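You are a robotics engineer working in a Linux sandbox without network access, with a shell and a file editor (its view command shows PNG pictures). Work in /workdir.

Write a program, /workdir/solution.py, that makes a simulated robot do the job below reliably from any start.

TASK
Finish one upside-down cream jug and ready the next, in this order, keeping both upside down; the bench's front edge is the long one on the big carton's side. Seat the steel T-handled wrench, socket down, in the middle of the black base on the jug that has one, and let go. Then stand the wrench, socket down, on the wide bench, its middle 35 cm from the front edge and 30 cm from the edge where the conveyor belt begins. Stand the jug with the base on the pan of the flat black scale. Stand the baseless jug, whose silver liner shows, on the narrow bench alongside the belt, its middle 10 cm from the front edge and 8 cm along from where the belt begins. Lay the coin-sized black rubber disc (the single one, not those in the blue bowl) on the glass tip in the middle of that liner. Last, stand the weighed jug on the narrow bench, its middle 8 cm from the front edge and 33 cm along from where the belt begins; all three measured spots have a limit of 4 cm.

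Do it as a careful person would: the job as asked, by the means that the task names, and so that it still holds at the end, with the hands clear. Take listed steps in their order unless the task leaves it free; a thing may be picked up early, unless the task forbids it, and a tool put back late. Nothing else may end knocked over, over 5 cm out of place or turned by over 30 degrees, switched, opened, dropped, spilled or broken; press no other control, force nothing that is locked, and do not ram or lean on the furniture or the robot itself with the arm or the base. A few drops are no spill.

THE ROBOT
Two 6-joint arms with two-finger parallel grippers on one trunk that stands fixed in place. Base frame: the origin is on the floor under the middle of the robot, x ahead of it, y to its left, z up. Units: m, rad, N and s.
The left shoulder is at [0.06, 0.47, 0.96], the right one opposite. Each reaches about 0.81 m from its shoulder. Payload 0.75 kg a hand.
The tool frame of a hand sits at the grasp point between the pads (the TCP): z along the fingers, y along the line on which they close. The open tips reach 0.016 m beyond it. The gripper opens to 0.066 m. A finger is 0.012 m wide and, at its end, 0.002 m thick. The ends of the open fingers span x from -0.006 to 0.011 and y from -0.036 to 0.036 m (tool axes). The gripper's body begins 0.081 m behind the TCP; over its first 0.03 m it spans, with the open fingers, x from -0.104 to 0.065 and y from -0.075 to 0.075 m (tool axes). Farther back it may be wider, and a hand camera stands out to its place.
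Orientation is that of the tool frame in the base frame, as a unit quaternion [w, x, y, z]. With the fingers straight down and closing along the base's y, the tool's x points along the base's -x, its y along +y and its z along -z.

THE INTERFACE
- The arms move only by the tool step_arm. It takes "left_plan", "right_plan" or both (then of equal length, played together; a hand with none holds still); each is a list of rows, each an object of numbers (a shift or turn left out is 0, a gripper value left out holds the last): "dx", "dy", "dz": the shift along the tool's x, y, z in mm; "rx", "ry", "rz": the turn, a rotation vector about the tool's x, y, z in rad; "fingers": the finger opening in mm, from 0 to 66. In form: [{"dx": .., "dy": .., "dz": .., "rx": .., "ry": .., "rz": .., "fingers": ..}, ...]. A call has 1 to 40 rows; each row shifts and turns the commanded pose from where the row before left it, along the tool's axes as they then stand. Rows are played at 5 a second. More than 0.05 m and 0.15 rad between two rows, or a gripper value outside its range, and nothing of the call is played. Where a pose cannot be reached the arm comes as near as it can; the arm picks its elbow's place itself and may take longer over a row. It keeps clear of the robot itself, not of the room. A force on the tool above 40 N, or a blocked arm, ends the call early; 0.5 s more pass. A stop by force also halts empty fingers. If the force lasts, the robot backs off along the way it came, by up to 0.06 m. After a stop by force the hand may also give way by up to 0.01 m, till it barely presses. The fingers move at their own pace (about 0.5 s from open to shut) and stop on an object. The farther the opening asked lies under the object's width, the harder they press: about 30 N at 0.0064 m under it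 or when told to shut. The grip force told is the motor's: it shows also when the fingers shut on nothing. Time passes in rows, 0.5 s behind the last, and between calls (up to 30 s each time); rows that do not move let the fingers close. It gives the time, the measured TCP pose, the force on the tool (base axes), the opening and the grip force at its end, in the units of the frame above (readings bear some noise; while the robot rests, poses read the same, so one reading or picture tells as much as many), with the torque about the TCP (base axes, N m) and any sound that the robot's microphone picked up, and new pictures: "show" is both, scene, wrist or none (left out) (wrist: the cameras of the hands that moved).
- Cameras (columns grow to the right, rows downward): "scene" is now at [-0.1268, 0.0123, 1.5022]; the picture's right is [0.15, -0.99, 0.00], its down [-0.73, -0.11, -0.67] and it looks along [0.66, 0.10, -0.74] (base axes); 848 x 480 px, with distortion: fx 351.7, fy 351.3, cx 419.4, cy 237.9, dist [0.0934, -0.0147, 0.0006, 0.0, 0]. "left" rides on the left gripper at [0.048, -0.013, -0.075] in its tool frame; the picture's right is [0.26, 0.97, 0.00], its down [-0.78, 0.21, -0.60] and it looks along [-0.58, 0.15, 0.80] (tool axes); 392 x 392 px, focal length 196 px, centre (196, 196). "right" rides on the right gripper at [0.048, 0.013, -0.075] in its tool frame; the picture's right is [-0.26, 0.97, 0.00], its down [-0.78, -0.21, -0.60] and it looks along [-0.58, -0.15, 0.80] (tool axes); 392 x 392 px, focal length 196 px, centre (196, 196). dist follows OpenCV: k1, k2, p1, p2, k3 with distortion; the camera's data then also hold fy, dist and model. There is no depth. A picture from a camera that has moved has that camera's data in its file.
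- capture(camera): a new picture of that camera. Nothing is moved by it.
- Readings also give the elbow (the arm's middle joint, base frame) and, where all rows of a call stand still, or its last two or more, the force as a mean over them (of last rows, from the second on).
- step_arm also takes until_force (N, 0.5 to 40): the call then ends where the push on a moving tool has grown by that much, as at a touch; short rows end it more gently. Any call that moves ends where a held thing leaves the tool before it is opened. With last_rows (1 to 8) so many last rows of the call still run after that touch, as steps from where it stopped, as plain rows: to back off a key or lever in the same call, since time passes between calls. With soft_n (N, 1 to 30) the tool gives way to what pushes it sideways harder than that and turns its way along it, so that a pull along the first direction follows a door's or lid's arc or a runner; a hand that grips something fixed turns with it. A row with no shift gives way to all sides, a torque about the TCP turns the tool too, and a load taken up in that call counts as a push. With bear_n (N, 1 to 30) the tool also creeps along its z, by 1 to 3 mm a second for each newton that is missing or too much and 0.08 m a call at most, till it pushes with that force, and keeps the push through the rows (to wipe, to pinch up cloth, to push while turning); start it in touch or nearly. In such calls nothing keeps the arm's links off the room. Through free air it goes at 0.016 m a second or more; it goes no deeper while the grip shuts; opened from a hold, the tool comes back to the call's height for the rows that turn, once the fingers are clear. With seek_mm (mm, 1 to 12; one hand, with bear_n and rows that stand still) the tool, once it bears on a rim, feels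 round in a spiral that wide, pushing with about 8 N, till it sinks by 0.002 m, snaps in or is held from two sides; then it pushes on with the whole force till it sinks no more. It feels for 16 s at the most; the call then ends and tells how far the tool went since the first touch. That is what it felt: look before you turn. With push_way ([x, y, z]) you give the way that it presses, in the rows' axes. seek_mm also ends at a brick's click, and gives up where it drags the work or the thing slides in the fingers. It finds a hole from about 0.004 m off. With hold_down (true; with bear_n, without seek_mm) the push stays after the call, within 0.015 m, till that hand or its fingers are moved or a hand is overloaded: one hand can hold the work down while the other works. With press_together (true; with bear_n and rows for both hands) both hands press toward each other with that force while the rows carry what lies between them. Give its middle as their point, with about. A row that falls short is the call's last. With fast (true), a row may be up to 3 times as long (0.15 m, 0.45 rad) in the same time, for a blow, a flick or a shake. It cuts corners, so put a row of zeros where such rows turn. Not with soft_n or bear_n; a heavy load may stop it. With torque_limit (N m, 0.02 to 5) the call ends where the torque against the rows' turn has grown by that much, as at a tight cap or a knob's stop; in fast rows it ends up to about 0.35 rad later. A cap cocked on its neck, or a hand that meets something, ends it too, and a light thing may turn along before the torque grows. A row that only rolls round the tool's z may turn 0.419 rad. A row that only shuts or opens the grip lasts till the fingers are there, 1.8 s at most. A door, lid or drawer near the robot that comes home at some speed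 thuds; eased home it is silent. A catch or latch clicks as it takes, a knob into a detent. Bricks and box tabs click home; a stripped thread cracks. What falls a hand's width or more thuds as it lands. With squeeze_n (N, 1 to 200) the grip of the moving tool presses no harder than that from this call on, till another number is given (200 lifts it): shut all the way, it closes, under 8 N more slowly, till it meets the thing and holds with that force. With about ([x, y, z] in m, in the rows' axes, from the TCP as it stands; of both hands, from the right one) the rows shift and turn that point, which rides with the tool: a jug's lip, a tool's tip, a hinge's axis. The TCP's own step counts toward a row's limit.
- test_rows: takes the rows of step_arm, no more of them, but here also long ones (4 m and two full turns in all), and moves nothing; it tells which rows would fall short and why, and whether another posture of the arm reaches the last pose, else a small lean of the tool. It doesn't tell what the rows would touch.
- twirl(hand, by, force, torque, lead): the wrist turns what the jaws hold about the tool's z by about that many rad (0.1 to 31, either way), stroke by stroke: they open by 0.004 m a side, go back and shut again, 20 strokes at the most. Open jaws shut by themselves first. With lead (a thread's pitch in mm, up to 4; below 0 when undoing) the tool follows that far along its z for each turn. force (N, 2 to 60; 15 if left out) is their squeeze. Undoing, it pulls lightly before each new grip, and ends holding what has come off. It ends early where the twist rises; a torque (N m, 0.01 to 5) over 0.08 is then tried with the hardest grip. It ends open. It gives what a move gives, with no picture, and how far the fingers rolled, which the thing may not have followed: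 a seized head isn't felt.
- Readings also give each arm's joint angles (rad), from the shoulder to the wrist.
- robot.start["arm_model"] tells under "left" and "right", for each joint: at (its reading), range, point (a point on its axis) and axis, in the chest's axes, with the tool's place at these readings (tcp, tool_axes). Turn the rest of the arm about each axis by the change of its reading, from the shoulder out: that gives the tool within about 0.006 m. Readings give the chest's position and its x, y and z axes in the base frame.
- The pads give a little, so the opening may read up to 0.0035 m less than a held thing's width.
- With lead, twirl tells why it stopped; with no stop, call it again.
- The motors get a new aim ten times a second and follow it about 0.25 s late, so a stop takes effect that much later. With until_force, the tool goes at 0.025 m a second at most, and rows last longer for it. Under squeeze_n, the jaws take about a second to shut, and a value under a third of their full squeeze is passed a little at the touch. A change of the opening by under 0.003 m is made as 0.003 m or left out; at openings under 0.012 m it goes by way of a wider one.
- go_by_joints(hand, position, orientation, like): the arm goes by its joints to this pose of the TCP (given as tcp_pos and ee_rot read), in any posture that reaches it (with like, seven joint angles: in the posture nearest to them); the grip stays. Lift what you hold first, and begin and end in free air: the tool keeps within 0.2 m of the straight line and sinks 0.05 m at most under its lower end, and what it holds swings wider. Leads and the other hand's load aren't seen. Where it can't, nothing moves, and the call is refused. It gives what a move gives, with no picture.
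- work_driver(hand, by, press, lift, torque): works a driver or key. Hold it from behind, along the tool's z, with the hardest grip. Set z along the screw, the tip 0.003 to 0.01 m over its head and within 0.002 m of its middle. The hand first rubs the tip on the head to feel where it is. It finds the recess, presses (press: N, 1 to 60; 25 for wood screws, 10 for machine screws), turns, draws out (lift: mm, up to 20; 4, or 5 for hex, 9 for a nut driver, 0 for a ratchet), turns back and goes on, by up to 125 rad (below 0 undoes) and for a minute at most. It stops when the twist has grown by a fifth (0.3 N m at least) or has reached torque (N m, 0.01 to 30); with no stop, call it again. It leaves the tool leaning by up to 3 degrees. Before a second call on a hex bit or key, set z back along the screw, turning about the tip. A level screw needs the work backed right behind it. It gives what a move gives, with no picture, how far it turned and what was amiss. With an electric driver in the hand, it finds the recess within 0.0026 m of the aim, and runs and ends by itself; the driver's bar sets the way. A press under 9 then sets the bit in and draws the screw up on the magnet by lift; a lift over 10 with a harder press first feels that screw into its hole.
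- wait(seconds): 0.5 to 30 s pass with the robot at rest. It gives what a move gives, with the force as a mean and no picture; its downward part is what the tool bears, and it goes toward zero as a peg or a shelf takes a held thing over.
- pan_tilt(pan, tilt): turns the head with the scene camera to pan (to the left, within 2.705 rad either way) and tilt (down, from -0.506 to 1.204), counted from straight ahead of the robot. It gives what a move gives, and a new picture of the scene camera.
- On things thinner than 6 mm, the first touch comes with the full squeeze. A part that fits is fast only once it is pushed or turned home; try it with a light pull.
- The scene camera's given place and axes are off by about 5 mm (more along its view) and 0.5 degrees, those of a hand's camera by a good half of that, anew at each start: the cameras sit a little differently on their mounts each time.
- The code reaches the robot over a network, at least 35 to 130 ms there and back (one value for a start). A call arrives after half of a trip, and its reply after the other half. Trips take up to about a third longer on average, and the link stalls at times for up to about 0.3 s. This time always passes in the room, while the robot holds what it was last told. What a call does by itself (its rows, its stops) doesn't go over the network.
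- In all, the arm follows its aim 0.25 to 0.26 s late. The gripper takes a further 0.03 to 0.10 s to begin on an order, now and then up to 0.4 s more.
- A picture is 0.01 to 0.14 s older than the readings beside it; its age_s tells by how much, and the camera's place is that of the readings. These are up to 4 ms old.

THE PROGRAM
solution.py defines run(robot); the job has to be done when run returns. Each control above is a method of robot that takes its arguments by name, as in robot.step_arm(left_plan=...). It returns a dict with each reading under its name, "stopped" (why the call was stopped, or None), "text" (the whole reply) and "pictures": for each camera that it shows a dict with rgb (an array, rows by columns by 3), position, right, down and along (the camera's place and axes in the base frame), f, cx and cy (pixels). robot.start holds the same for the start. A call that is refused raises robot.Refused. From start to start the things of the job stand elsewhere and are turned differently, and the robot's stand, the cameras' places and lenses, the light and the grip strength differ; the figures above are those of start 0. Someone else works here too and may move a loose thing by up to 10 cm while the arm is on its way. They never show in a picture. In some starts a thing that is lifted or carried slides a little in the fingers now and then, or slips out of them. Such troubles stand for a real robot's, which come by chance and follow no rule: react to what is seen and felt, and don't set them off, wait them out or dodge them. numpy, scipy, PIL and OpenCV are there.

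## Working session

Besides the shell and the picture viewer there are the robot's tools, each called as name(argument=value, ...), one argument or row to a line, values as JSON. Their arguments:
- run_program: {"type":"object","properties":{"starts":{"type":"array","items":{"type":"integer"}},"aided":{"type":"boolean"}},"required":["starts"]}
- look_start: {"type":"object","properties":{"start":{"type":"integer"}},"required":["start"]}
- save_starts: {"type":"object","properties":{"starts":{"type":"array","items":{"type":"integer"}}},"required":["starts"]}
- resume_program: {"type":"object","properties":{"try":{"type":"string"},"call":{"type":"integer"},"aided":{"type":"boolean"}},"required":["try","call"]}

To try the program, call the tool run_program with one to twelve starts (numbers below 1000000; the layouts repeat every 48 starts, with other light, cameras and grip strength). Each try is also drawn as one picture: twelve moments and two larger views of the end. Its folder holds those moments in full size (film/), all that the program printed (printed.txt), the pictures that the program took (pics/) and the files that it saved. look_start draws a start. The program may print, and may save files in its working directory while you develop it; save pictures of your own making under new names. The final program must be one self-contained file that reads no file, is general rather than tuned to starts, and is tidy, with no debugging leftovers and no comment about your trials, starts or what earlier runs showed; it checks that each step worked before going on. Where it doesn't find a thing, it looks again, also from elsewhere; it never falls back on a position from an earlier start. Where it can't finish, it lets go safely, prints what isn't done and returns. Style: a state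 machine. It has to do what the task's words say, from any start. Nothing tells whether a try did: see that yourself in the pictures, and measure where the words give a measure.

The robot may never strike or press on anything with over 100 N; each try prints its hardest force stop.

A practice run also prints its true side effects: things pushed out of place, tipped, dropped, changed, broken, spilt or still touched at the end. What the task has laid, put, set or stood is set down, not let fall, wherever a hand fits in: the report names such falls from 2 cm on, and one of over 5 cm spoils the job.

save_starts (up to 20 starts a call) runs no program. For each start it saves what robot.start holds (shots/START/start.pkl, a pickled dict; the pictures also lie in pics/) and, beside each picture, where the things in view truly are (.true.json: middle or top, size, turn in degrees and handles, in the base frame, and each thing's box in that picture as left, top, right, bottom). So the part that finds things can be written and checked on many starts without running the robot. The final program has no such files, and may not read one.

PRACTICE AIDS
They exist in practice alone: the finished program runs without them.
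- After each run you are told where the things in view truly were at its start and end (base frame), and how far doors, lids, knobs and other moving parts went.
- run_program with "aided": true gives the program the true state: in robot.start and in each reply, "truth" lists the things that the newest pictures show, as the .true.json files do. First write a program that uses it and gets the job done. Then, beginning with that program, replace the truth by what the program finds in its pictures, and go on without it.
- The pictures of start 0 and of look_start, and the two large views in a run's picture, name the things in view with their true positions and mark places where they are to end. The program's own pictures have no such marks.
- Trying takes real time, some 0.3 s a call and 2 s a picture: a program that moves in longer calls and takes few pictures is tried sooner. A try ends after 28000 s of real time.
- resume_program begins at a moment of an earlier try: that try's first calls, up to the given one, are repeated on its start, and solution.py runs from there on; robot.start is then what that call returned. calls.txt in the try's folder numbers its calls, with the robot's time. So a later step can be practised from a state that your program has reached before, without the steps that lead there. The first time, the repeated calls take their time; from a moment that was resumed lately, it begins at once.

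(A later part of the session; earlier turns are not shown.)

run_program(
  starts=[40,41,42,43,44,45,46,47,200,201],
)

```text
start 40: the program ran to its end; ended at 612 s after 286 calls; force stops 0; side effects: none; picture: runs/060_start40/film.png
truly, at the start (base frame, m): socket wrench middle [0.388, -0.238, 0.756], turned -136.0 degrees; jug base middle [0.378, -0.072, 0.96], turned 78.0 degrees; end bench top [0.73, 0.85, 0.72], turned -90.0 degrees; based vacuum jug middle [0.383, -0.048, 0.841], turned 78.0 degrees; baseless vacuum jug middle [0.477, 0.182, 0.841], turned -178.0 degrees; rubber tip guard middle [0.38, -0.16, 0.724], turned -90.0 degrees; glass tip of the liner top [0.502, 0.183, 0.943], turned 63.0 degrees; jug base middle [0.459, -0.4, 0.896], turned -52.0 degrees; jug base middle [0.461, -0.4, 0.878], turned 80.0 degrees; jug base middle [0.461, -0.4, 0.86], turned -171.0 degrees; jug base middle [0.46, -0.4, 0.842], turned 35.0 degrees; jug lid middle [0.379, -0.069, 0.729], turned to 0.0 degrees (shut 0.0, open 70.0); jug base middle [0.461, -0.4, 0.824], turned 156.0 degrees; jug base middle [0.46, -0.4, 0.806], turned 62.0 degrees; jug base middle [0.46, -0.4, 0.788], turned -36.0 degrees
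truly, at the end (base frame, m): socket wrench middle [0.642, 0.408, 0.756], turned -86.0 degrees; jug base middle [0.373, -0.245, 0.96], turned 78.0 degrees; end bench top [0.73, 0.85, 0.72], turned -90.0 degrees; based vacuum jug middle [0.378, -0.22, 0.841], turned 78.0 degrees; kitchen scale pan top [0.55, -0.132, 0.738], turned 0.0 degrees; baseless vacuum jug middle [0.389, 0.021, 0.841], turned 178.0 degrees; rubber tip guard middle [0.414, 0.021, 0.948], turned -120.0 degrees; glass tip of the liner top [0.414, 0.02, 0.943], turned 58.0 degrees; jug base middle [0.459, -0.4, 0.896], turned -52.0 degrees; jug base middle [0.461, -0.4, 0.878], turned 80.0 degrees; jug base middle [0.461, -0.4, 0.86], turned -171.0 degrees; jug base middle [0.46, -0.4, 0.842], turned 35.0 degrees; jug base middle [0.384, -0.82, 0.914], turned 148.0 degrees; jug base middle [0.376, -0.521, 0.77], turned 108.0 degrees; jug base middle [0.461, -0.4, 0.824], turned 156.0 degrees; jug base middle [0.384, -0.82, 0.896], turned 165.0 degrees
truly, parts that move: jug lid turns from 0 (shut) to 70 (open) degrees: 0 at the start, 0 to 0.1 on the way, 0 at the end; kitchen scale tare button slides from 0 (shut) to 2 (open) mm: -0 at the start, -0 to -0 on the way, -0 at the end; jug lid turns from 0 (shut) to 70 (open) degrees: 0 at the start, 0 to 0 on the way, 0 at the end; jug lid turns from 0 (shut) to 70 (open) degrees: 0 at the start, 0 to 0 on the way, 0 at the end; mains switch turns from 0 (shut) to 90 (open) degrees: 90 at the start, 90 to 90 on the way, 90 at the end; jug lid turns from 0 (shut) to 70 (open) degrees: 0 at the start, 0 to 0 on the way, 0 at the end; jug lid turns from 0 (shut) to 70 (open) degrees: 0 at the start, 0 to 0 on the way, 0 at the end; jug lid turns from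 0 (shut) to 70 (open) degrees: 0 at the start, 0 to 0 on the way, 0 at the end
Trouble while standing the jug with the base on the scale: the right arm was stopped: stopped in row 7 (right hand): the held thing left the tool; the commanded pose is now the measured one.
Trouble while standing the jug with the base on the scale: the right arm was stopped: stopped in row 8 (right hand): the held thing left the tool; the commanded pose is now the measured one.
The job is done.

start 41: the program ran to its end; ended at 623 s after 275 calls; force stops 0; side effects: none; picture: runs/060_start41/film.png
truly, at the start (base frame, m): socket wrench middle [0.338, -0.288, 0.756], turned -136.0 degrees; jug base middle [0.328, -0.122, 0.96], turned 78.0 degrees; based vacuum jug middle [0.333, -0.098, 0.841], turned 78.0 degrees; baseless vacuum jug middle [0.419, 0.134, 0.841], turned 5.0 degrees; rubber tip guard middle [0.33, -0.21, 0.724], turned -90.0 degrees; glass tip of the liner top [0.394, 0.132, 0.943], turned -115.0 degrees; jug base middle [0.409, -0.45, 0.896], turned -52.0 degrees; jug base middle [0.411, -0.45, 0.878], turned 80.0 degrees; jug lid middle [0.329, -0.119, 0.729], turned to 0.0 degrees (shut 0.0, open 70.0); jug base middle [0.41, -0.45, 0.86], turned -171.0 degrees; jug base middle [0.409, -0.45, 0.842], turned 35.0 degrees; jug base middle [0.411, -0.45, 0.824], turned 156.0 degrees; kitchen scale middle [0.5, -0.2, 0.729], turned 0.0 degrees; jug base middle [0.41, -0.45, 0.806], turned 62.0 degrees
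truly, at the end (base frame, m): socket wrench middle [0.6, 0.349, 0.756], turned -109.0 degrees; jug base middle [0.331, -0.297, 0.96], turned 75.0 degrees; end bench top [0.68, 0.8, 0.72], turned -90.0 degrees; based vacuum jug middle [0.338, -0.273, 0.841], turned 75.0 degrees; kitchen scale pan top [0.5, -0.182, 0.738], turned 0.0 degrees; baseless vacuum jug middle [0.362, -0.037, 0.841], turned 1.0 degrees; rubber tip guard middle [0.337, -0.037, 0.948], turned -97.0 degrees; glass tip of the liner top [0.337, -0.037, 0.943], turned -119.0 degrees; jug base middle [0.409, -0.45, 0.896], turned -52.0 degrees; jug base middle [0.411, -0.45, 0.878], turned 80.0 degrees; jug base middle [0.41, -0.45, 0.86], turned -171.0 degrees; jug base middle [0.409, -0.45, 0.842], turned 35.0 degrees; jug base middle [0.411, -0.45, 0.824], turned 156.0 degrees; jug base middle [0.41, -0.45, 0.806], turned 62.0 degrees; jug base middle [0.326, -0.572, 0.77], turned 108.0 degrees; jug base middle [0.41, -0.45, 0.788], turned -36.0 degrees
truly, parts that move: jug lid turns from 0 (shut) to 70 (open) degrees: 0 at the start, 0 to 0 on the way, 0 at the end; kitchen scale tare button slides from 0 (shut) to 2 (open) mm: -0 at the start, -0 to -0 on the way, -0 at the end; mains switch turns from 0 (shut) to 90 (open) degrees: 90 at the start, 90 to 90 on the way, 90 at the end; stop button slides from 0 (shut) to 4 (open) mm: -0 at the start, -0 to -0 on the way, -0 at the end; jug lid turns from 0 (shut) to 70 (open) degrees: 0 at the start, 0 to 0 on the way, 0 at the end; jug lid turns from 0 (shut) to 70 (open) degrees: 0 at the start, 0 to 0 on the way, 0 at the end; jug lid turns from 0 (shut) to 70 (open) degrees: 0 at the start, 0 to 0 on the way, 0 at the end; jug lid turns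 from 0 (shut) to 70 (open) degrees: 0 at the start, 0 to 0 on the way, 0 at the end
Trouble while standing the wrench on the wide bench: the based is not where it was.
Trouble while standing the weighed jug on the narrow bench: the right arm was stopped: stopped in row 5 (right hand): the held thing left the tool; the commanded pose is now the measured one.
The job is done.

start 42: the program ran to its end; ended at 533 s after 262 calls; force stops 0; side effects: none; picture: runs/060_start42/film.png
truly, at the start (base frame, m): socket wrench middle [0.338, -0.288, 0.756], turned -136.0 degrees; jug base middle [0.328, -0.122, 0.96], turned 78.0 degrees; based vacuum jug middle [0.333, -0.098, 0.841], turned 78.0 degrees; kitchen scale pan top [0.5, -0.182, 0.738], turned 0.0 degrees; baseless vacuum jug middle [0.43, 0.125, 0.841], turned 11.0 degrees; rubber tip guard middle [0.33, -0.21, 0.724], turned -90.0 degrees; glass tip of the liner top [0.406, 0.121, 0.943], turned -109.0 degrees; jug base middle [0.409, -0.45, 0.896], turned -52.0 degrees; jug base middle [0.411, -0.45, 0.878], turned 80.0 degrees; jug base middle [0.41, -0.45, 0.86], turned -171.0 degrees; jug base middle [0.409, -0.45, 0.842], turned 35.0 degrees; jug base middle [0.411, -0.45, 0.824], turned 156.0 degrees; jug lid middle [0.329, -0.119, 0.729], turned to 0.0 degrees (shut 0.0, open 70.0); jug base middle [0.41, -0.45, 0.806], turned 62.0 degrees
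truly, at the end (base frame, m): socket wrench middle [0.605, 0.324, 0.756], turned -103.0 degrees; jug base middle [0.328, -0.3, 0.96], turned 66.0 degrees; end bench top [0.68, 0.8, 0.72], turned -90.0 degrees; based vacuum jug middle [0.339, -0.277, 0.841], turned 66.0 degrees; kitchen scale pan top [0.5, -0.182, 0.738], turned 0.0 degrees; baseless vacuum jug middle [0.367, -0.034, 0.841], turned 20.0 degrees; rubber tip guard middle [0.343, -0.043, 0.948], turned -90.0 degrees; glass tip of the liner top [0.343, -0.042, 0.943], turned -100.0 degrees; jug base middle [0.409, -0.45, 0.896], turned -52.0 degrees; jug base middle [0.411, -0.45, 0.878], turned 80.0 degrees; jug base middle [0.41, -0.45, 0.86], turned -171.0 degrees; jug base middle [0.409, -0.45, 0.842], turned 35.0 degrees; jug base middle [0.411, -0.45, 0.824], turned 156.0 degrees; jug base middle [0.41, -0.45, 0.806], turned 62.0 degrees; jug base middle [0.326, -0.572, 0.77], turned 108.0 degrees; jug base middle [0.41, -0.45, 0.788], turned -36.0 degrees
truly, parts that move: jug lid turns from 0 (shut) to 70 (open) degrees: 0 at the start, 0 to 0 on the way, 0 at the end; kitchen scale tare button slides from 0 (shut) to 2 (open) mm: -0 at the start, -0 to -0 on the way, -0 at the end; mains switch turns from 0 (shut) to 90 (open) degrees: 90 at the start, 90 to 90 on the way, 90 at the end; stop button slides from 0 (shut) to 4 (open) mm: -0 at the start, -0 to -0 on the way, -0 at the end; start button slides from 0 (shut) to 4 (open) mm: -0 at the start, -0 to -0 on the way, -0 at the end; jug lid turns from 0 (shut) to 70 (open) degrees: 0 at the start, 0 to 0 on the way, 0 at the end; jug lid turns from 0 (shut) to 70 (open) degrees: 0 at the start, 0 to 0 on the way, 0 at the end; jug lid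 turns from 0 (shut) to 70 (open) degrees: 0 at the start, 0 to 0 on the way, 0 at the end
The job is done.

start 43: the program ran to its end; ended at 529 s after 238 calls; force stops 0; side effects: none; picture: runs/060_start43/film.png
truly, at the start (base frame, m): socket wrench middle [0.438, -0.288, 0.756], turned -136.0 degrees; jug base middle [0.428, -0.122, 0.96], turned 78.0 degrees; based vacuum jug middle [0.433, -0.098, 0.841], turned 78.0 degrees; baseless vacuum jug middle [0.467, 0.128, 0.841], turned -170.0 degrees; rubber tip guard middle [0.43, -0.21, 0.724], turned -90.0 degrees; glass tip of the liner top [0.492, 0.132, 0.943], turned 70.0 degrees; jug lid middle [0.429, -0.119, 0.729], turned to 0.0 degrees (shut 0.0, open 70.0); jug base middle [0.509, -0.45, 0.896], turned -52.0 degrees; jug base middle [0.511, -0.45, 0.878], turned 80.0 degrees; jug base middle [0.511, -0.45, 0.86], turned -171.0 degrees
truly, at the end (base frame, m): socket wrench middle [0.692, 0.35, 0.756], turned -89.0 degrees; jug base middle [0.43, -0.296, 0.96], turned 71.0 degrees; end bench top [0.78, 0.8, 0.72], turned -90.0 degrees; based vacuum jug middle [0.438, -0.273, 0.841], turned 71.0 degrees; kitchen scale pan top [0.6, -0.182, 0.738], turned 0.0 degrees; baseless vacuum jug middle [0.432, -0.04, 0.841], turned -162.0 degrees; rubber tip guard middle [0.455, -0.032, 0.948], turned -118.0 degrees; glass tip of the liner top [0.456, -0.032, 0.943], turned 78.0 degrees; jug base middle [0.509, -0.45, 0.896], turned -52.0 degrees; jug base middle [0.511, -0.45, 0.878], turned 80.0 degrees; jug base middle [0.511, -0.45, 0.86], turned -171.0 degrees; jug base middle [0.51, -0.45, 0.842], turned 35.0 degrees; jug base middle [0.511, -0.45, 0.824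], turned 156.0 degrees; jug base middle [0.426, -0.571, 0.77], turned 108.0 degrees; jug base middle [0.51, -0.45, 0.806], turned 62.0 degrees; jug base middle [0.426, -0.572, 0.752], turned 62.0 degrees
truly, parts that move: jug lid turns from 0 (shut) to 70 (open) degrees: 0 at the start, 0 to 0 on the way, 0 at the end; kitchen scale tare button slides from 0 (shut) to 2 (open) mm: -0 at the start, -0 to -0 on the way, -0 at the end; jug lid turns from 0 (shut) to 70 (open) degrees: 0 at the start, 0 to 0 on the way, 0 at the end; jug lid turns from 0 (shut) to 70 (open) degrees: 0 at the start, 0 to 0 on the way, 0 at the end; jug lid turns from 0 (shut) to 70 (open) degrees: 0 at the start, 0 to 0 on the way, 0 at the end; mains switch turns from 0 (shut) to 90 (open) degrees: 90 at the start, 90 to 90 on the way, 90 at the end; start button slides from 0 (shut) to 4 (open) mm: -0 at the start, -0 to -0 on the way, -0 at the end; stop button slides from 0 (shut) to 4 (open) mm: -0 at the start, -0 to -0 on the way, -0 at the end
The job is done.

start 44: the program ran to its end; ended at 557 s after 254 calls; force stops 0; side effects: none; picture: runs/060_start44/film.png
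truly, at the start (base frame, m): socket wrench middle [0.388, -0.288, 0.756], turned -136.0 degrees; jug base middle [0.378, -0.122, 0.96], turned 78.0 degrees; based vacuum jug middle [0.383, -0.098, 0.841], turned 78.0 degrees; baseless vacuum jug middle [0.4, 0.144, 0.841], turned 171.0 degrees; rubber tip guard middle [0.38, -0.21, 0.724], turned -90.0 degrees; glass tip of the liner top [0.425, 0.14, 0.943], turned 51.0 degrees; jug base middle [0.459, -0.45, 0.896], turned -52.0 degrees; jug base middle [0.461, -0.45, 0.878], turned 80.0 degrees; jug base middle [0.461, -0.45, 0.86], turned -171.0 degrees; jug lid middle [0.379, -0.119, 0.729], turned to 0.0 degrees (shut 0.0, open 70.0); jug base middle [0.46, -0.45, 0.842], turned 35.0 degrees; jug lid middle [0.422, 0.14, 0.729], turned to 0.0 degrees (shut 0.0, open 70.0); jug base middle [0.461, -0.45, 0.824], turned 156.0 degrees
truly, at the end (base frame, m): socket wrench middle [0.644, 0.361, 0.756], turned -93.0 degrees; jug base middle [0.365, -0.281, 0.96], turned 29.0 degrees; end bench top [0.73, 0.8, 0.72], turned -90.0 degrees; based vacuum jug middle [0.387, -0.269, 0.841], turned 29.0 degrees; kitchen scale pan top [0.55, -0.182, 0.738], turned 0.0 degrees; baseless vacuum jug middle [0.388, -0.015, 0.841], turned 147.0 degrees; rubber tip guard middle [0.409, -0.029, 0.948], turned -107.0 degrees; glass tip of the liner top [0.409, -0.028, 0.943], turned 27.0 degrees; jug base middle [0.459, -0.45, 0.896], turned -52.0 degrees; jug base middle [0.461, -0.45, 0.878], turned 80.0 degrees; jug base middle [0.461, -0.45, 0.86], turned -171.0 degrees; jug base middle [0.46, -0.45, 0.842], turned 35.0 degrees; jug base middle [0.461, -0.45, 0.824], turned 156.0 degrees; jug base middle [0.46, -0.45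, 0.806], turned 62.0 degrees; jug base middle [0.376, -0.571, 0.77], turned 108.0 degrees; jug base middle [0.46, -0.45, 0.788], turned -36.0 degrees
truly, parts that move: jug lid turns from 0 (shut) to 70 (open) degrees: 0 at the start, 0 to 0 on the way, 0 at the end; jug lid turns from 0 (shut) to 70 (open) degrees: 0 at the start, 0 to 0 on the way, 0 at the end; jug lid turns from 0 (shut) to 70 (open) degrees: 0 at the start, 0 to 0 on the way, 0 at the end; kitchen scale tare button slides from 0 (shut) to 2 (open) mm: -0 at the start, -0 to -0 on the way, -0 at the end; mains switch turns from 0 (shut) to 90 (open) degrees: 90 at the start, 90 to 90 on the way, 90 at the end; jug lid turns from 0 (shut) to 70 (open) degrees: 0 at the start, 0 to 0 on the way, 0 at the end; jug lid turns from 0 (shut) to 70 (open) degrees: 0 at the start, 0 to 0 on the way, 0 at the end; jug lid turns from 0 (shut) to 70 (open) degrees: 0 at the start, 0 to 0 on the way, 0 at the end
Trouble while standing the wrench on the wide bench: the based is not where it was.
Trouble while standing the weighed jug on the narrow bench: the right arm was stopped: stopped in row 4 (right hand): the held thing left the tool; the commanded pose is now the measured one.
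The job is done.

start 45: the program ran to its end; ended at 517 s after 244 calls; force stops 0; side effects: none; picture: runs/060_start45/film.png
truly, at the start (base frame, m): socket wrench middle [0.388, -0.238, 0.756], turned -136.0 degrees; jug base middle [0.378, -0.072, 0.96], turned 78.0 degrees; end bench top [0.73, 0.85, 0.72], turned -90.0 degrees; based vacuum jug middle [0.383, -0.048, 0.841], turned 78.0 degrees; baseless vacuum jug middle [0.526, 0.181, 0.841], turned -11.0 degrees; rubber tip guard middle [0.38, -0.16, 0.724], turned -90.0 degrees; glass tip of the liner top [0.502, 0.186, 0.943], turned -131.0 degrees; jug base middle [0.459, -0.4, 0.896], turned -52.0 degrees; jug lid middle [0.379, -0.069, 0.729], turned to 0.0 degrees (shut 0.0, open 70.0); jug base middle [0.461, -0.4, 0.878], turned 80.0 degrees; jug base middle [0.46, -0.4, 0.86], turned -171.0 degrees; jug base middle [0.459, -0.4, 0.842], turned 35.0 degrees
truly, at the end (base frame, m): socket wrench middle [0.653, 0.411, 0.756], turned -71.0 degrees; jug base middle [0.375, -0.237, 0.96], turned 75.0 degrees; end bench top [0.73, 0.85, 0.72], turned -90.0 degrees; based vacuum jug middle [0.381, -0.213, 0.841], turned 75.0 degrees; kitchen scale pan top [0.55, -0.132, 0.738], turned 0.0 degrees; baseless vacuum jug middle [0.408, 0.014, 0.841], turned -10.0 degrees; rubber tip guard middle [0.384, 0.018, 0.948], turned -121.0 degrees; glass tip of the liner top [0.383, 0.018, 0.943], turned -130.0 degrees; jug base middle [0.459, -0.4, 0.896], turned -52.0 degrees; jug base middle [0.461, -0.4, 0.878], turned 80.0 degrees; jug base middle [0.46, -0.4, 0.86], turned -171.0 degrees; jug base middle [0.459, -0.4, 0.842], turned 35.0 degrees; jug base middle [0.376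, -0.522, 0.77], turned 108.0 degrees; jug base middle [0.384, -0.82, 0.914], turned 148.0 degrees; jug base middle [0.461, -0.4, 0.824], turned 156.0 degrees; jug base middle [0.384, -0.82, 0.896], turned 164.0 degrees
truly, parts that move: jug lid turns from 0 (shut) to 70 (open) degrees: 0 at the start, 0 to 0 on the way, 0 at the end; kitchen scale tare button slides from 0 (shut) to 2 (open) mm: -0 at the start, -0 to -0 on the way, -0 at the end; mains switch turns from 0 (shut) to 90 (open) degrees: 90 at the start, 90 to 90 on the way, 90 at the end
The job is done.

start 46: the program ran to its end; ended at 556 s after 263 calls; force stops 3, the hardest at 40 N; side effects: none; picture: runs/060_start46/film.png
truly, at the start (base frame, m): socket wrench middle [0.438, -0.338, 0.756], turned -136.0 degrees; jug base middle [0.428, -0.172, 0.96], turned 78.0 degrees; end bench top [0.78, 0.75, 0.72], turned -90.0 degrees; based vacuum jug middle [0.433, -0.148, 0.841], turned 78.0 degrees; baseless vacuum jug middle [0.511, 0.087, 0.841], turned 1.0 degrees; rubber tip guard middle [0.43, -0.26, 0.724], turned -90.0 degrees; glass tip of the liner top [0.486, 0.086, 0.943], turned -119.0 degrees; jug lid middle [0.429, -0.169, 0.729], turned to 0.0 degrees (shut 0.0, open 70.0); jug base middle [0.509, -0.5, 0.896], turned -52.0 degrees
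truly, at the end (base frame, m): socket wrench middle [0.699, 0.288, 0.756], turned -76.0 degrees; jug base middle [0.428, -0.345, 0.96], turned 60.0 degrees; end bench top [0.78, 0.75, 0.72], turned -90.0 degrees; based vacuum jug middle [0.44, -0.324, 0.841], turned 60.0 degrees; kitchen scale pan top [0.6, -0.232, 0.738], turned 0.0 degrees; baseless vacuum jug middle [0.458, -0.094, 0.841], turned -9.0 degrees; rubber tip guard middle [0.434, -0.09, 0.948], turned -90.0 degrees; glass tip of the liner top [0.434, -0.09, 0.943], turned -129.0 degrees; jug base middle [0.509, -0.5, 0.896], turned -52.0 degrees; jug base middle [0.511, -0.5, 0.878], turned 80.0 degrees; jug base middle [0.511, -0.5, 0.86], turned -171.0 degrees; jug base middle [0.51, -0.5, 0.842], turned 35.0 degrees; jug base middle [0.511, -0.5, 0.824], turned 156.0 degrees; jug base middle [0.51, -0.5, 0.806], turned 62.0 degrees; jug base middle [0.426, -0.621, 0.77], turned 108.0 degrees; jug base middle [0.51, -0.5, 0.788], turned -36.0 degrees
truly, parts that move: jug lid turns from 0 (shut) to 70 (open) degrees: 0 at the start, 0 to 0 on the way, 0 at the end; kitchen scale tare button slides from 0 (shut) to 2 (open) mm: -0 at the start, -0 to -0 on the way, -0 at the end; jug lid turns from 0 (shut) to 70 (open) degrees: 0 at the start, 0 to 0 on the way, 0 at the end; jug lid turns from 0 (shut) to 70 (open) degrees: 0 at the start, 0 to 0 on the way, 0 at the end; mains switch turns from 0 (shut) to 90 (open) degrees: 90 at the start, 90 to 90 on the way, 90 at the end; start button slides from 0 (shut) to 4 (open) mm: -0 at the start, -0 to -0 on the way, -0 at the end; stop button slides from 0 (shut) to 4 (open) mm: -0 at the start, -0 to -0 on the way, -0 at the end; speed dial turns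 from -110 (shut) to 110 (open) degrees: 0 at the start, 0 to 0 on the way, 0 at the end
The job is done.

start 47: the program ran to its end; ended at 527 s after 245 calls; force stops 0; side effects: none; picture: runs/060_start47/film.png
truly, at the start (base frame, m): socket wrench middle [0.388, -0.288, 0.756], turned -136.0 degrees; jug base middle [0.378, -0.122, 0.96], turned 78.0 degrees; end bench top [0.73, 0.8, 0.72], turned -90.0 degrees; based vacuum jug middle [0.383, -0.098, 0.841], turned 78.0 degrees; baseless vacuum jug middle [0.445, 0.131, 0.841], turned 179.0 degrees; rubber tip guard middle [0.38, -0.21, 0.724], turned -90.0 degrees; glass tip of the liner top [0.47, 0.131, 0.943], turned 59.0 degrees; jug base middle [0.459, -0.45, 0.896], turned -52.0 degrees; jug base middle [0.461, -0.45, 0.878], turned 80.0 degrees; jug base middle [0.46, -0.45, 0.86], turned -171.0 degrees; jug base middle [0.459, -0.45, 0.842], turned 35.0 degrees; jug lid middle [0.379, -0.119, 0.729], turned to 0.0 degrees (shut 0.0, open 70.0); jug base middle [0.461, -0.45, 0.824], turned 156.0 degrees; jug base middle [0.46, -0.45, 0.806], turned 62.0 degrees; jug lid middle [0.467, 0.131, 0.729], turned to 0.0 degrees (shut 0.0, open 70.0)
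truly, at the end (base frame, m): socket wrench middle [0.647, 0.35, 0.756], turned -86.0 degrees; jug base middle [0.375, -0.293, 0.96], turned 79.0 degrees; end bench top [0.73, 0.8, 0.72], turned -90.0 degrees; based vacuum jug middle [0.38, -0.269, 0.841], turned 79.0 degrees; kitchen scale pan top [0.55, -0.182, 0.738], turned 0.0 degrees; baseless vacuum jug middle [0.394, -0.033, 0.841], turned -179.0 degrees; rubber tip guard middle [0.419, -0.033, 0.948], turned -120.0 degrees; glass tip of the liner top [0.419, -0.033, 0.943], turned 61.0 degrees; jug base middle [0.459, -0.45, 0.896], turned -52.0 degrees; jug base middle [0.461, -0.45, 0.878], turned 80.0 degrees; jug base middle [0.46, -0.45, 0.86], turned -171.0 degrees; jug base middle [0.459, -0.45, 0.842], turned 35.0 degrees; jug base middle [0.461, -0.45, 0.824], turned 156.0 degrees; jug base middle [0.46, -0.45, 0.806], turned 62.0 degrees; jug base middle [0.376, -0.572, 0.77], turned 108.0 degrees; jug base middle [0.46, -0.45, 0.788], turned -36.0 degrees
truly, parts that move: jug lid turns from 0 (shut) to 70 (open) degrees: 0 at the start, 0 to 0 on the way, 0 at the end; jug lid turns from 0 (shut) to 70 (open) degrees: 0 at the start, 0 to 0 on the way, 0 at the end; jug lid turns from 0 (shut) to 70 (open) degrees: 0 at the start, 0 to 0 on the way, 0 at the end; kitchen scale tare button slides from 0 (shut) to 2 (open) mm: -0 at the start, -0 to -0 on the way, -0 at the end; mains switch turns from 0 (shut) to 90 (open) degrees: 90 at the start, 90 to 90 on the way, 90 at the end; start button slides from 0 (shut) to 4 (open) mm: -0 at the start, -0 to -0 on the way, -0 at the end; jug lid turns from 0 (shut) to 70 (open) degrees: 0 at the start, 0 to 0 on the way, 0 at the end; jug lid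 turns from 0 (shut) to 70 (open) degrees: 0 at the start, 0 to 0 on the way, 0 at the end
The job is done.

start 200: the program ran to its end; ended at 484 s after 214 calls; force stops 0; side effects: none; picture: runs/060_start200/film.png
truly, at the start (base frame, m): socket wrench middle [0.388, -0.338, 0.756], turned -136.0 degrees; jug base middle [0.378, -0.172, 0.96], turned 78.0 degrees; based vacuum jug middle [0.383, -0.148, 0.841], turned 78.0 degrees; baseless vacuum jug middle [0.425, 0.087, 0.841], turned -168.0 degrees; rubber tip guard middle [0.38, -0.26, 0.724], turned -90.0 degrees; glass tip of the liner top [0.449, 0.092, 0.943], turned 72.0 degrees; jug base middle [0.459, -0.5, 0.896], turned -52.0 degrees; jug lid middle [0.379, -0.169, 0.729], turned to 0.0 degrees (shut 0.0, open 70.0); jug base middle [0.461, -0.5, 0.878], turned 80.0 degrees; jug base middle [0.461, -0.5, 0.86], turned -171.0 degrees; jug lid middle [0.446, 0.091, 0.729], turned to 0.0 degrees (shut 0.0, open 70.0); jug base middle [0.46, -0.5, 0.842], turned 35.0 degrees
truly, at the end (base frame, m): socket wrench middle [0.644, 0.31, 0.756], turned -105.0 degrees; jug base middle [0.378, -0.336, 0.96], turned 76.0 degrees; end bench top [0.73, 0.75, 0.72], turned -90.0 degrees; based vacuum jug middle [0.384, -0.312, 0.841], turned 76.0 degrees; kitchen scale pan top [0.55, -0.232, 0.738], turned 0.0 degrees; baseless vacuum jug middle [0.39, -0.078, 0.841], turned -178.0 degrees; rubber tip guard middle [0.415, -0.077, 0.948], turned -103.0 degrees; glass tip of the liner top [0.415, -0.077, 0.943], turned 62.0 degrees; jug base middle [0.459, -0.5, 0.896], turned -52.0 degrees; jug base middle [0.461, -0.5, 0.878], turned 80.0 degrees; jug base middle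 [0.461, -0.5, 0.86], turned -171.0 degrees; jug base middle [0.46, -0.5, 0.842], turned 35.0 degrees; jug base middle [0.461, -0.5, 0.824], turned 156.0 degrees; jug base middle [0.46, -0.5, 0.806], turned 62.0 degrees; jug base middle [0.376, -0.621, 0.77], turned 108.0 degrees; jug base middle [0.46, -0.5, 0.788], turned -36.0 degrees
truly, parts that move: jug lid turns from 0 (shut) to 70 (open) degrees: 0 at the start, 0 to 0 on the way, 0 at the end; jug lid turns from 0 (shut) to 70 (open) degrees: 0 at the start, 0 to 0 on the way, 0 at the end; jug lid turns from 0 (shut) to 70 (open) degrees: 0 at the start, 0 to 0 on the way, 0 at the end; kitchen scale tare button slides from 0 (shut) to 2 (open) mm: -0 at the start, -0 to -0 on the way, -0 at the end; mains switch turns from 0 (shut) to 90 (open) degrees: 90 at the start, 90 to 90 on the way, 90 at the end; start button slides from 0 (shut) to 4 (open) mm: -0 at the start, -0 to -0 on the way, -0 at the end; stop button slides from 0 (shut) to 4 (open) mm: -0 at the start, -0 to -0 on the way, -0 at the end; jug lid turns from 0 (shut) to 70 (open) degrees: 0 at the start, 0 to 0 on the way, 0 at the end
The job is done.

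start 201: the program ran to its end; ended at 516 s after 219 calls; force stops 0; side effects: wrench tipped; picture: runs/060_start201/film.png
truly, at the start (base frame, m): socket wrench middle [0.388, -0.288, 0.756], turned -136.0 degrees; jug base middle [0.378, -0.122, 0.96], turned 78.0 degrees; based vacuum jug middle [0.383, -0.098, 0.841], turned 78.0 degrees; baseless vacuum jug middle [0.499, 0.135, 0.841], turned -14.0 degrees; rubber tip guard middle [0.38, -0.21, 0.724], turned -90.0 degrees; glass tip of the liner top [0.475, 0.141, 0.943], turned -134.0 degrees; jug base middle [0.459, -0.45, 0.896], turned -52.0 degrees; jug base middle [0.461, -0.45, 0.878], turned 80.0 degrees; jug lid middle [0.379, -0.119, 0.729], turned to 0.0 degrees (shut 0.0, open 70.0); jug base middle [0.461, -0.45, 0.86], turned -171.0 degrees; jug base middle [0.46, -0.45, 0.842], turned 35.0 degrees; jug base middle [0.461, -0.45, 0.824], turned 156.0 degrees; jug base middle [0.46, -0.45, 0.806], turned 62.0 degrees
truly, at the end (base frame, m): socket wrench middle [0.669, 0.333, 0.755], turned 152.0 degrees; jug base middle [0.378, -0.122, 0.96], turned 78.0 degrees; end bench top [0.73, 0.8, 0.72], turned -90.0 degrees; based vacuum jug middle [0.383, -0.098, 0.841], turned 78.0 degrees; kitchen scale pan top [0.55, -0.182, 0.738], turned 0.0 degrees; baseless vacuum jug middle [0.499, 0.135, 0.841], turned -14.0 degrees; rubber tip guard middle [0.38, -0.21, 0.724], turned -90.0 degrees; glass tip of the liner top [0.475, 0.141, 0.943], turned -134.0 degrees; jug base middle [0.468, -0.436, 0.896], turned -56.0 degrees; jug base middle [0.469, -0.435, 0.878], turned 76.0 degrees; jug base middle [0.469, -0.435, 0.86], turned -174.0 degrees; jug base middle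 [0.468, -0.435, 0.842], turned 31.0 degrees; jug base middle [0.469, -0.435, 0.824], turned 153.0 degrees; jug base middle [0.388, -0.552, 0.776], turned 121.0 degrees; jug base middle [0.468, -0.434, 0.806], turned 59.0 degrees; jug base middle [0.387, -0.558, 0.752], turned 69.0 degrees
truly, parts that move: jug lid turns from 0 (shut) to 70 (open) degrees: 0 at the start, 0 to 0 on the way, 0 at the end; kitchen scale tare button slides from 0 (shut) to 2 (open) mm: -0 at the start, -0 to -0 on the way, -0 at the end; jug lid turns from 0 (shut) to 70 (open) degrees: 0 at the start, 0 to 0 on the way, 0 at the end; jug lid turns from 0 (shut) to 70 (open) degrees: 0 at the start, 0 to 0 on the way, 0 at the end; mains switch turns from 0 (shut) to 90 (open) degrees: 90 at the start, 90 to 90 on the way, 90 at the end; start button slides from 0 (shut) to 4 (open) mm: -0 at the start, -0 to -0 on the way, -0 at the end
Trouble while standing the wrench on the wide bench: the left arm was stopped: stopped in row 26 (left hand): the held thing left the tool; the commanded pose is now the measured one.
Trouble while standing the wrench on the wide bench: the wrench is not to be found.
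Trouble while standing the wrench on the wide bench: the wrench is not to be found.
Trouble while standing the wrench on the wide bench: the wrench is not where it was.
Trouble while standing the wrench on the wide bench: the wrench is not to be found.
Trouble while standing the wrench on the wide bench: the wrench is not to be found.
Trouble while standing the wrench on the wide bench: the wrench is not to be found.
Trouble while standing the wrench on the wide bench: the wrench is not to be found.
Not done: standing the wrench on the wide bench; standing the jug with the base on the scale; standing the baseless jug on the narrow bench; laying the disc on the glass tip; standing the weighed jug on the narrow bench; making sure that all still stands.
```

```bash
cd /workdir; cat dev/check.py; python3 dev/check.py <<'E'
40 0.388 -0.238 0.642 0.408 0.389 0.021 0.378 -0.22 0.414 0.021 0.414 0.02
41 0.338 -0.288 0.6 0.349 0.362 -0.037 0.338 -0.273 0.337 -0.037 0.337 -0.037
42 0.338 -0.288 0.605 0.324 0.367 -0.034 0.339 -0.277 0.343 -0.043 0.343 -0.042
43 0.438 -0.288 0.692 0.35 0.432 -0.04 0.438 -0.273 0.455 -0.032 0.456 -0.032
44 0.388 -0.288 0.644 0.361 0.388 -0.015 0.387 -0.269 0.409 -0.029 0.409 -0.028
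45 0.388 -0.238 0.653 0.411 0.408 0.014 0.381 -0.213 0.384 0.018 0.383 0.018
46 0.438 -0.338 0.699 0.288 0.458 -0.094 0.44 -0.324 0.434 -0.09 0.434 -0.09
47 0.388 -0.288 0.647 0.35 0.394 -0.033 0.38 -0.269 0.419 -0.033 0.419 -0.033
200 0.388 -0.338 0.644 0.31 0.39 -0.078 0.384 -0.312 0.415 -0.077 0.415 -0.077
E
ls runs/060_start201 runs/060_start201/film; cat runs/060_start201/calls.txt | cut -c1-200 | sed -n 55,130p
```

```text
import sys,re,math
# usage: paste of "start wrench_x wrench_y | end wrench | baseless | based | disc | tip"
for line in sys.stdin:
    v=[float(x) for x in line.split()]
    s,wx,wy=v[:3]; fx,by=wx-.088,wy+.338
    d=lambda x,y,u,w: 100*math.hypot(x-fx-u,y-by-w)
    print(int(s),'wrench %.1f baseless %.1f based %.1f cm; disc-tip %.1f mm'%(d(*v[3:5],.35,.30),d(*v[5:7],.10,-.08),d(*v[7:9],.08,-.33),1000*math.hypot(v[9]-v[11],v[10]-v[12])))
40 wrench 1.1 baseless 1.1 based 1.0 cm; disc-tip 1.0 mm
41 wrench 0.1 baseless 1.4 based 1.1 cm; disc-tip 0.0 mm
42 wrench 2.6 baseless 1.7 based 0.9 cm; disc-tip 1.0 mm
43 wrench 0.8 baseless 2.1 based 1.1 cm; disc-tip 1.0 mm
44 wrench 1.3 baseless 1.9 based 1.3 cm; disc-tip 1.0 mm
45 wrench 1.1 baseless 1.0 based 1.7 cm; disc-tip 1.0 mm
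46 wrench 1.2 baseless 1.6 based 1.2 cm; disc-tip 0.0 mm
47 wrench 0.3 baseless 0.7 based 1.1 cm; disc-tip 0.0 mm
200 wrench 1.2 baseless 1.0 based 1.8 cm; disc-tip 0.0 mm
runs/060_start201:
calls.txt
film
film.png
pics
printed.txt
solution.py

runs/060_start201/film:
00_0s.png
01_44s.png
02_85s.png
03_148s.png
04_191s.png
05_231s.png
06_277s.png
07_346s.png
08_404s.png
09_451s.png
10_481s.png
11_516s.png
55 93.1 s step_arm
56 94.5 s step_arm
57 95.3 s step_arm
58 101.5 s step_arm
59 102.5 s pan_tilt
60 108.9 s step_arm
61 110.2 s go_by_joints
62 111.8 s step_arm
63 112.5 s step_arm
64 118.1 s step_arm
65 118.9 s step_arm
66 120.3 s step_arm
67 122.1 s step_arm
68 123.2 s step_arm
69 124.0 s step_arm
70 126.0 s step_arm
71 129.0 s step_arm
72 129.8 s step_arm
73 130.6 s step_arm
74 140.7 s step_arm
75 142.8 s step_arm
76 145.0 s step_arm
77 145.8 s go_by_joints
78 146.8 s step_arm
79 148.2 s go_by_joints
80 153.0 s step_arm
81 154.0 s pan_tilt
82 157.2 s pan_tilt
83 160.3 s pan_tilt
84 165.0 s step_arm
85 165.8 s step_arm
86 168.6 s step_arm
87 169.3 s step_arm
88 173.8 s step_arm
89 174.5 s step_arm
90 177.3 s step_arm
91 180.9 s step_arm
92 181.7 s step_arm
93 184.8 s step_arm
94 185.6 s step_arm
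95 188.2 s step_arm
96 190.4 s step_arm
97 191.2 s go_by_joints
98 193.2 s step_arm
99 194.4 s pan_tilt
100 200.0 s step_arm
101 200.8 s step_arm
102 211.2 s step_arm
103 212.3 s pan_tilt
104 215.2 s pan_tilt
105 218.1 s pan_tilt
106 222.5 s step_arm
107 223.3 s step_arm
108 226.1 s step_arm
109 226.9 s step_arm
110 231.4 s step_arm
111 232.2 s step_arm
112 235.1 s step_arm
113 238.7 s step_arm
114 239.4 s step_arm
115 242.7 s step_arm
116 243.4 s step_arm
117 246.0 s step_arm
118 248.2 s step_arm
119 249.0 s go_by_joints
120 251.0 s step_arm
121 252.3 s pan_tilt
122 258.5 s step_arm
123 259.3 s step_arm
124 270.3 s step_arm
125 271.4 s pan_tilt
126 274.4 s pan_tilt
127 277.4 s pan_tilt
128 287.1 s step_arm
129 287.9 s step_arm
130 291.0 s step_arm
```

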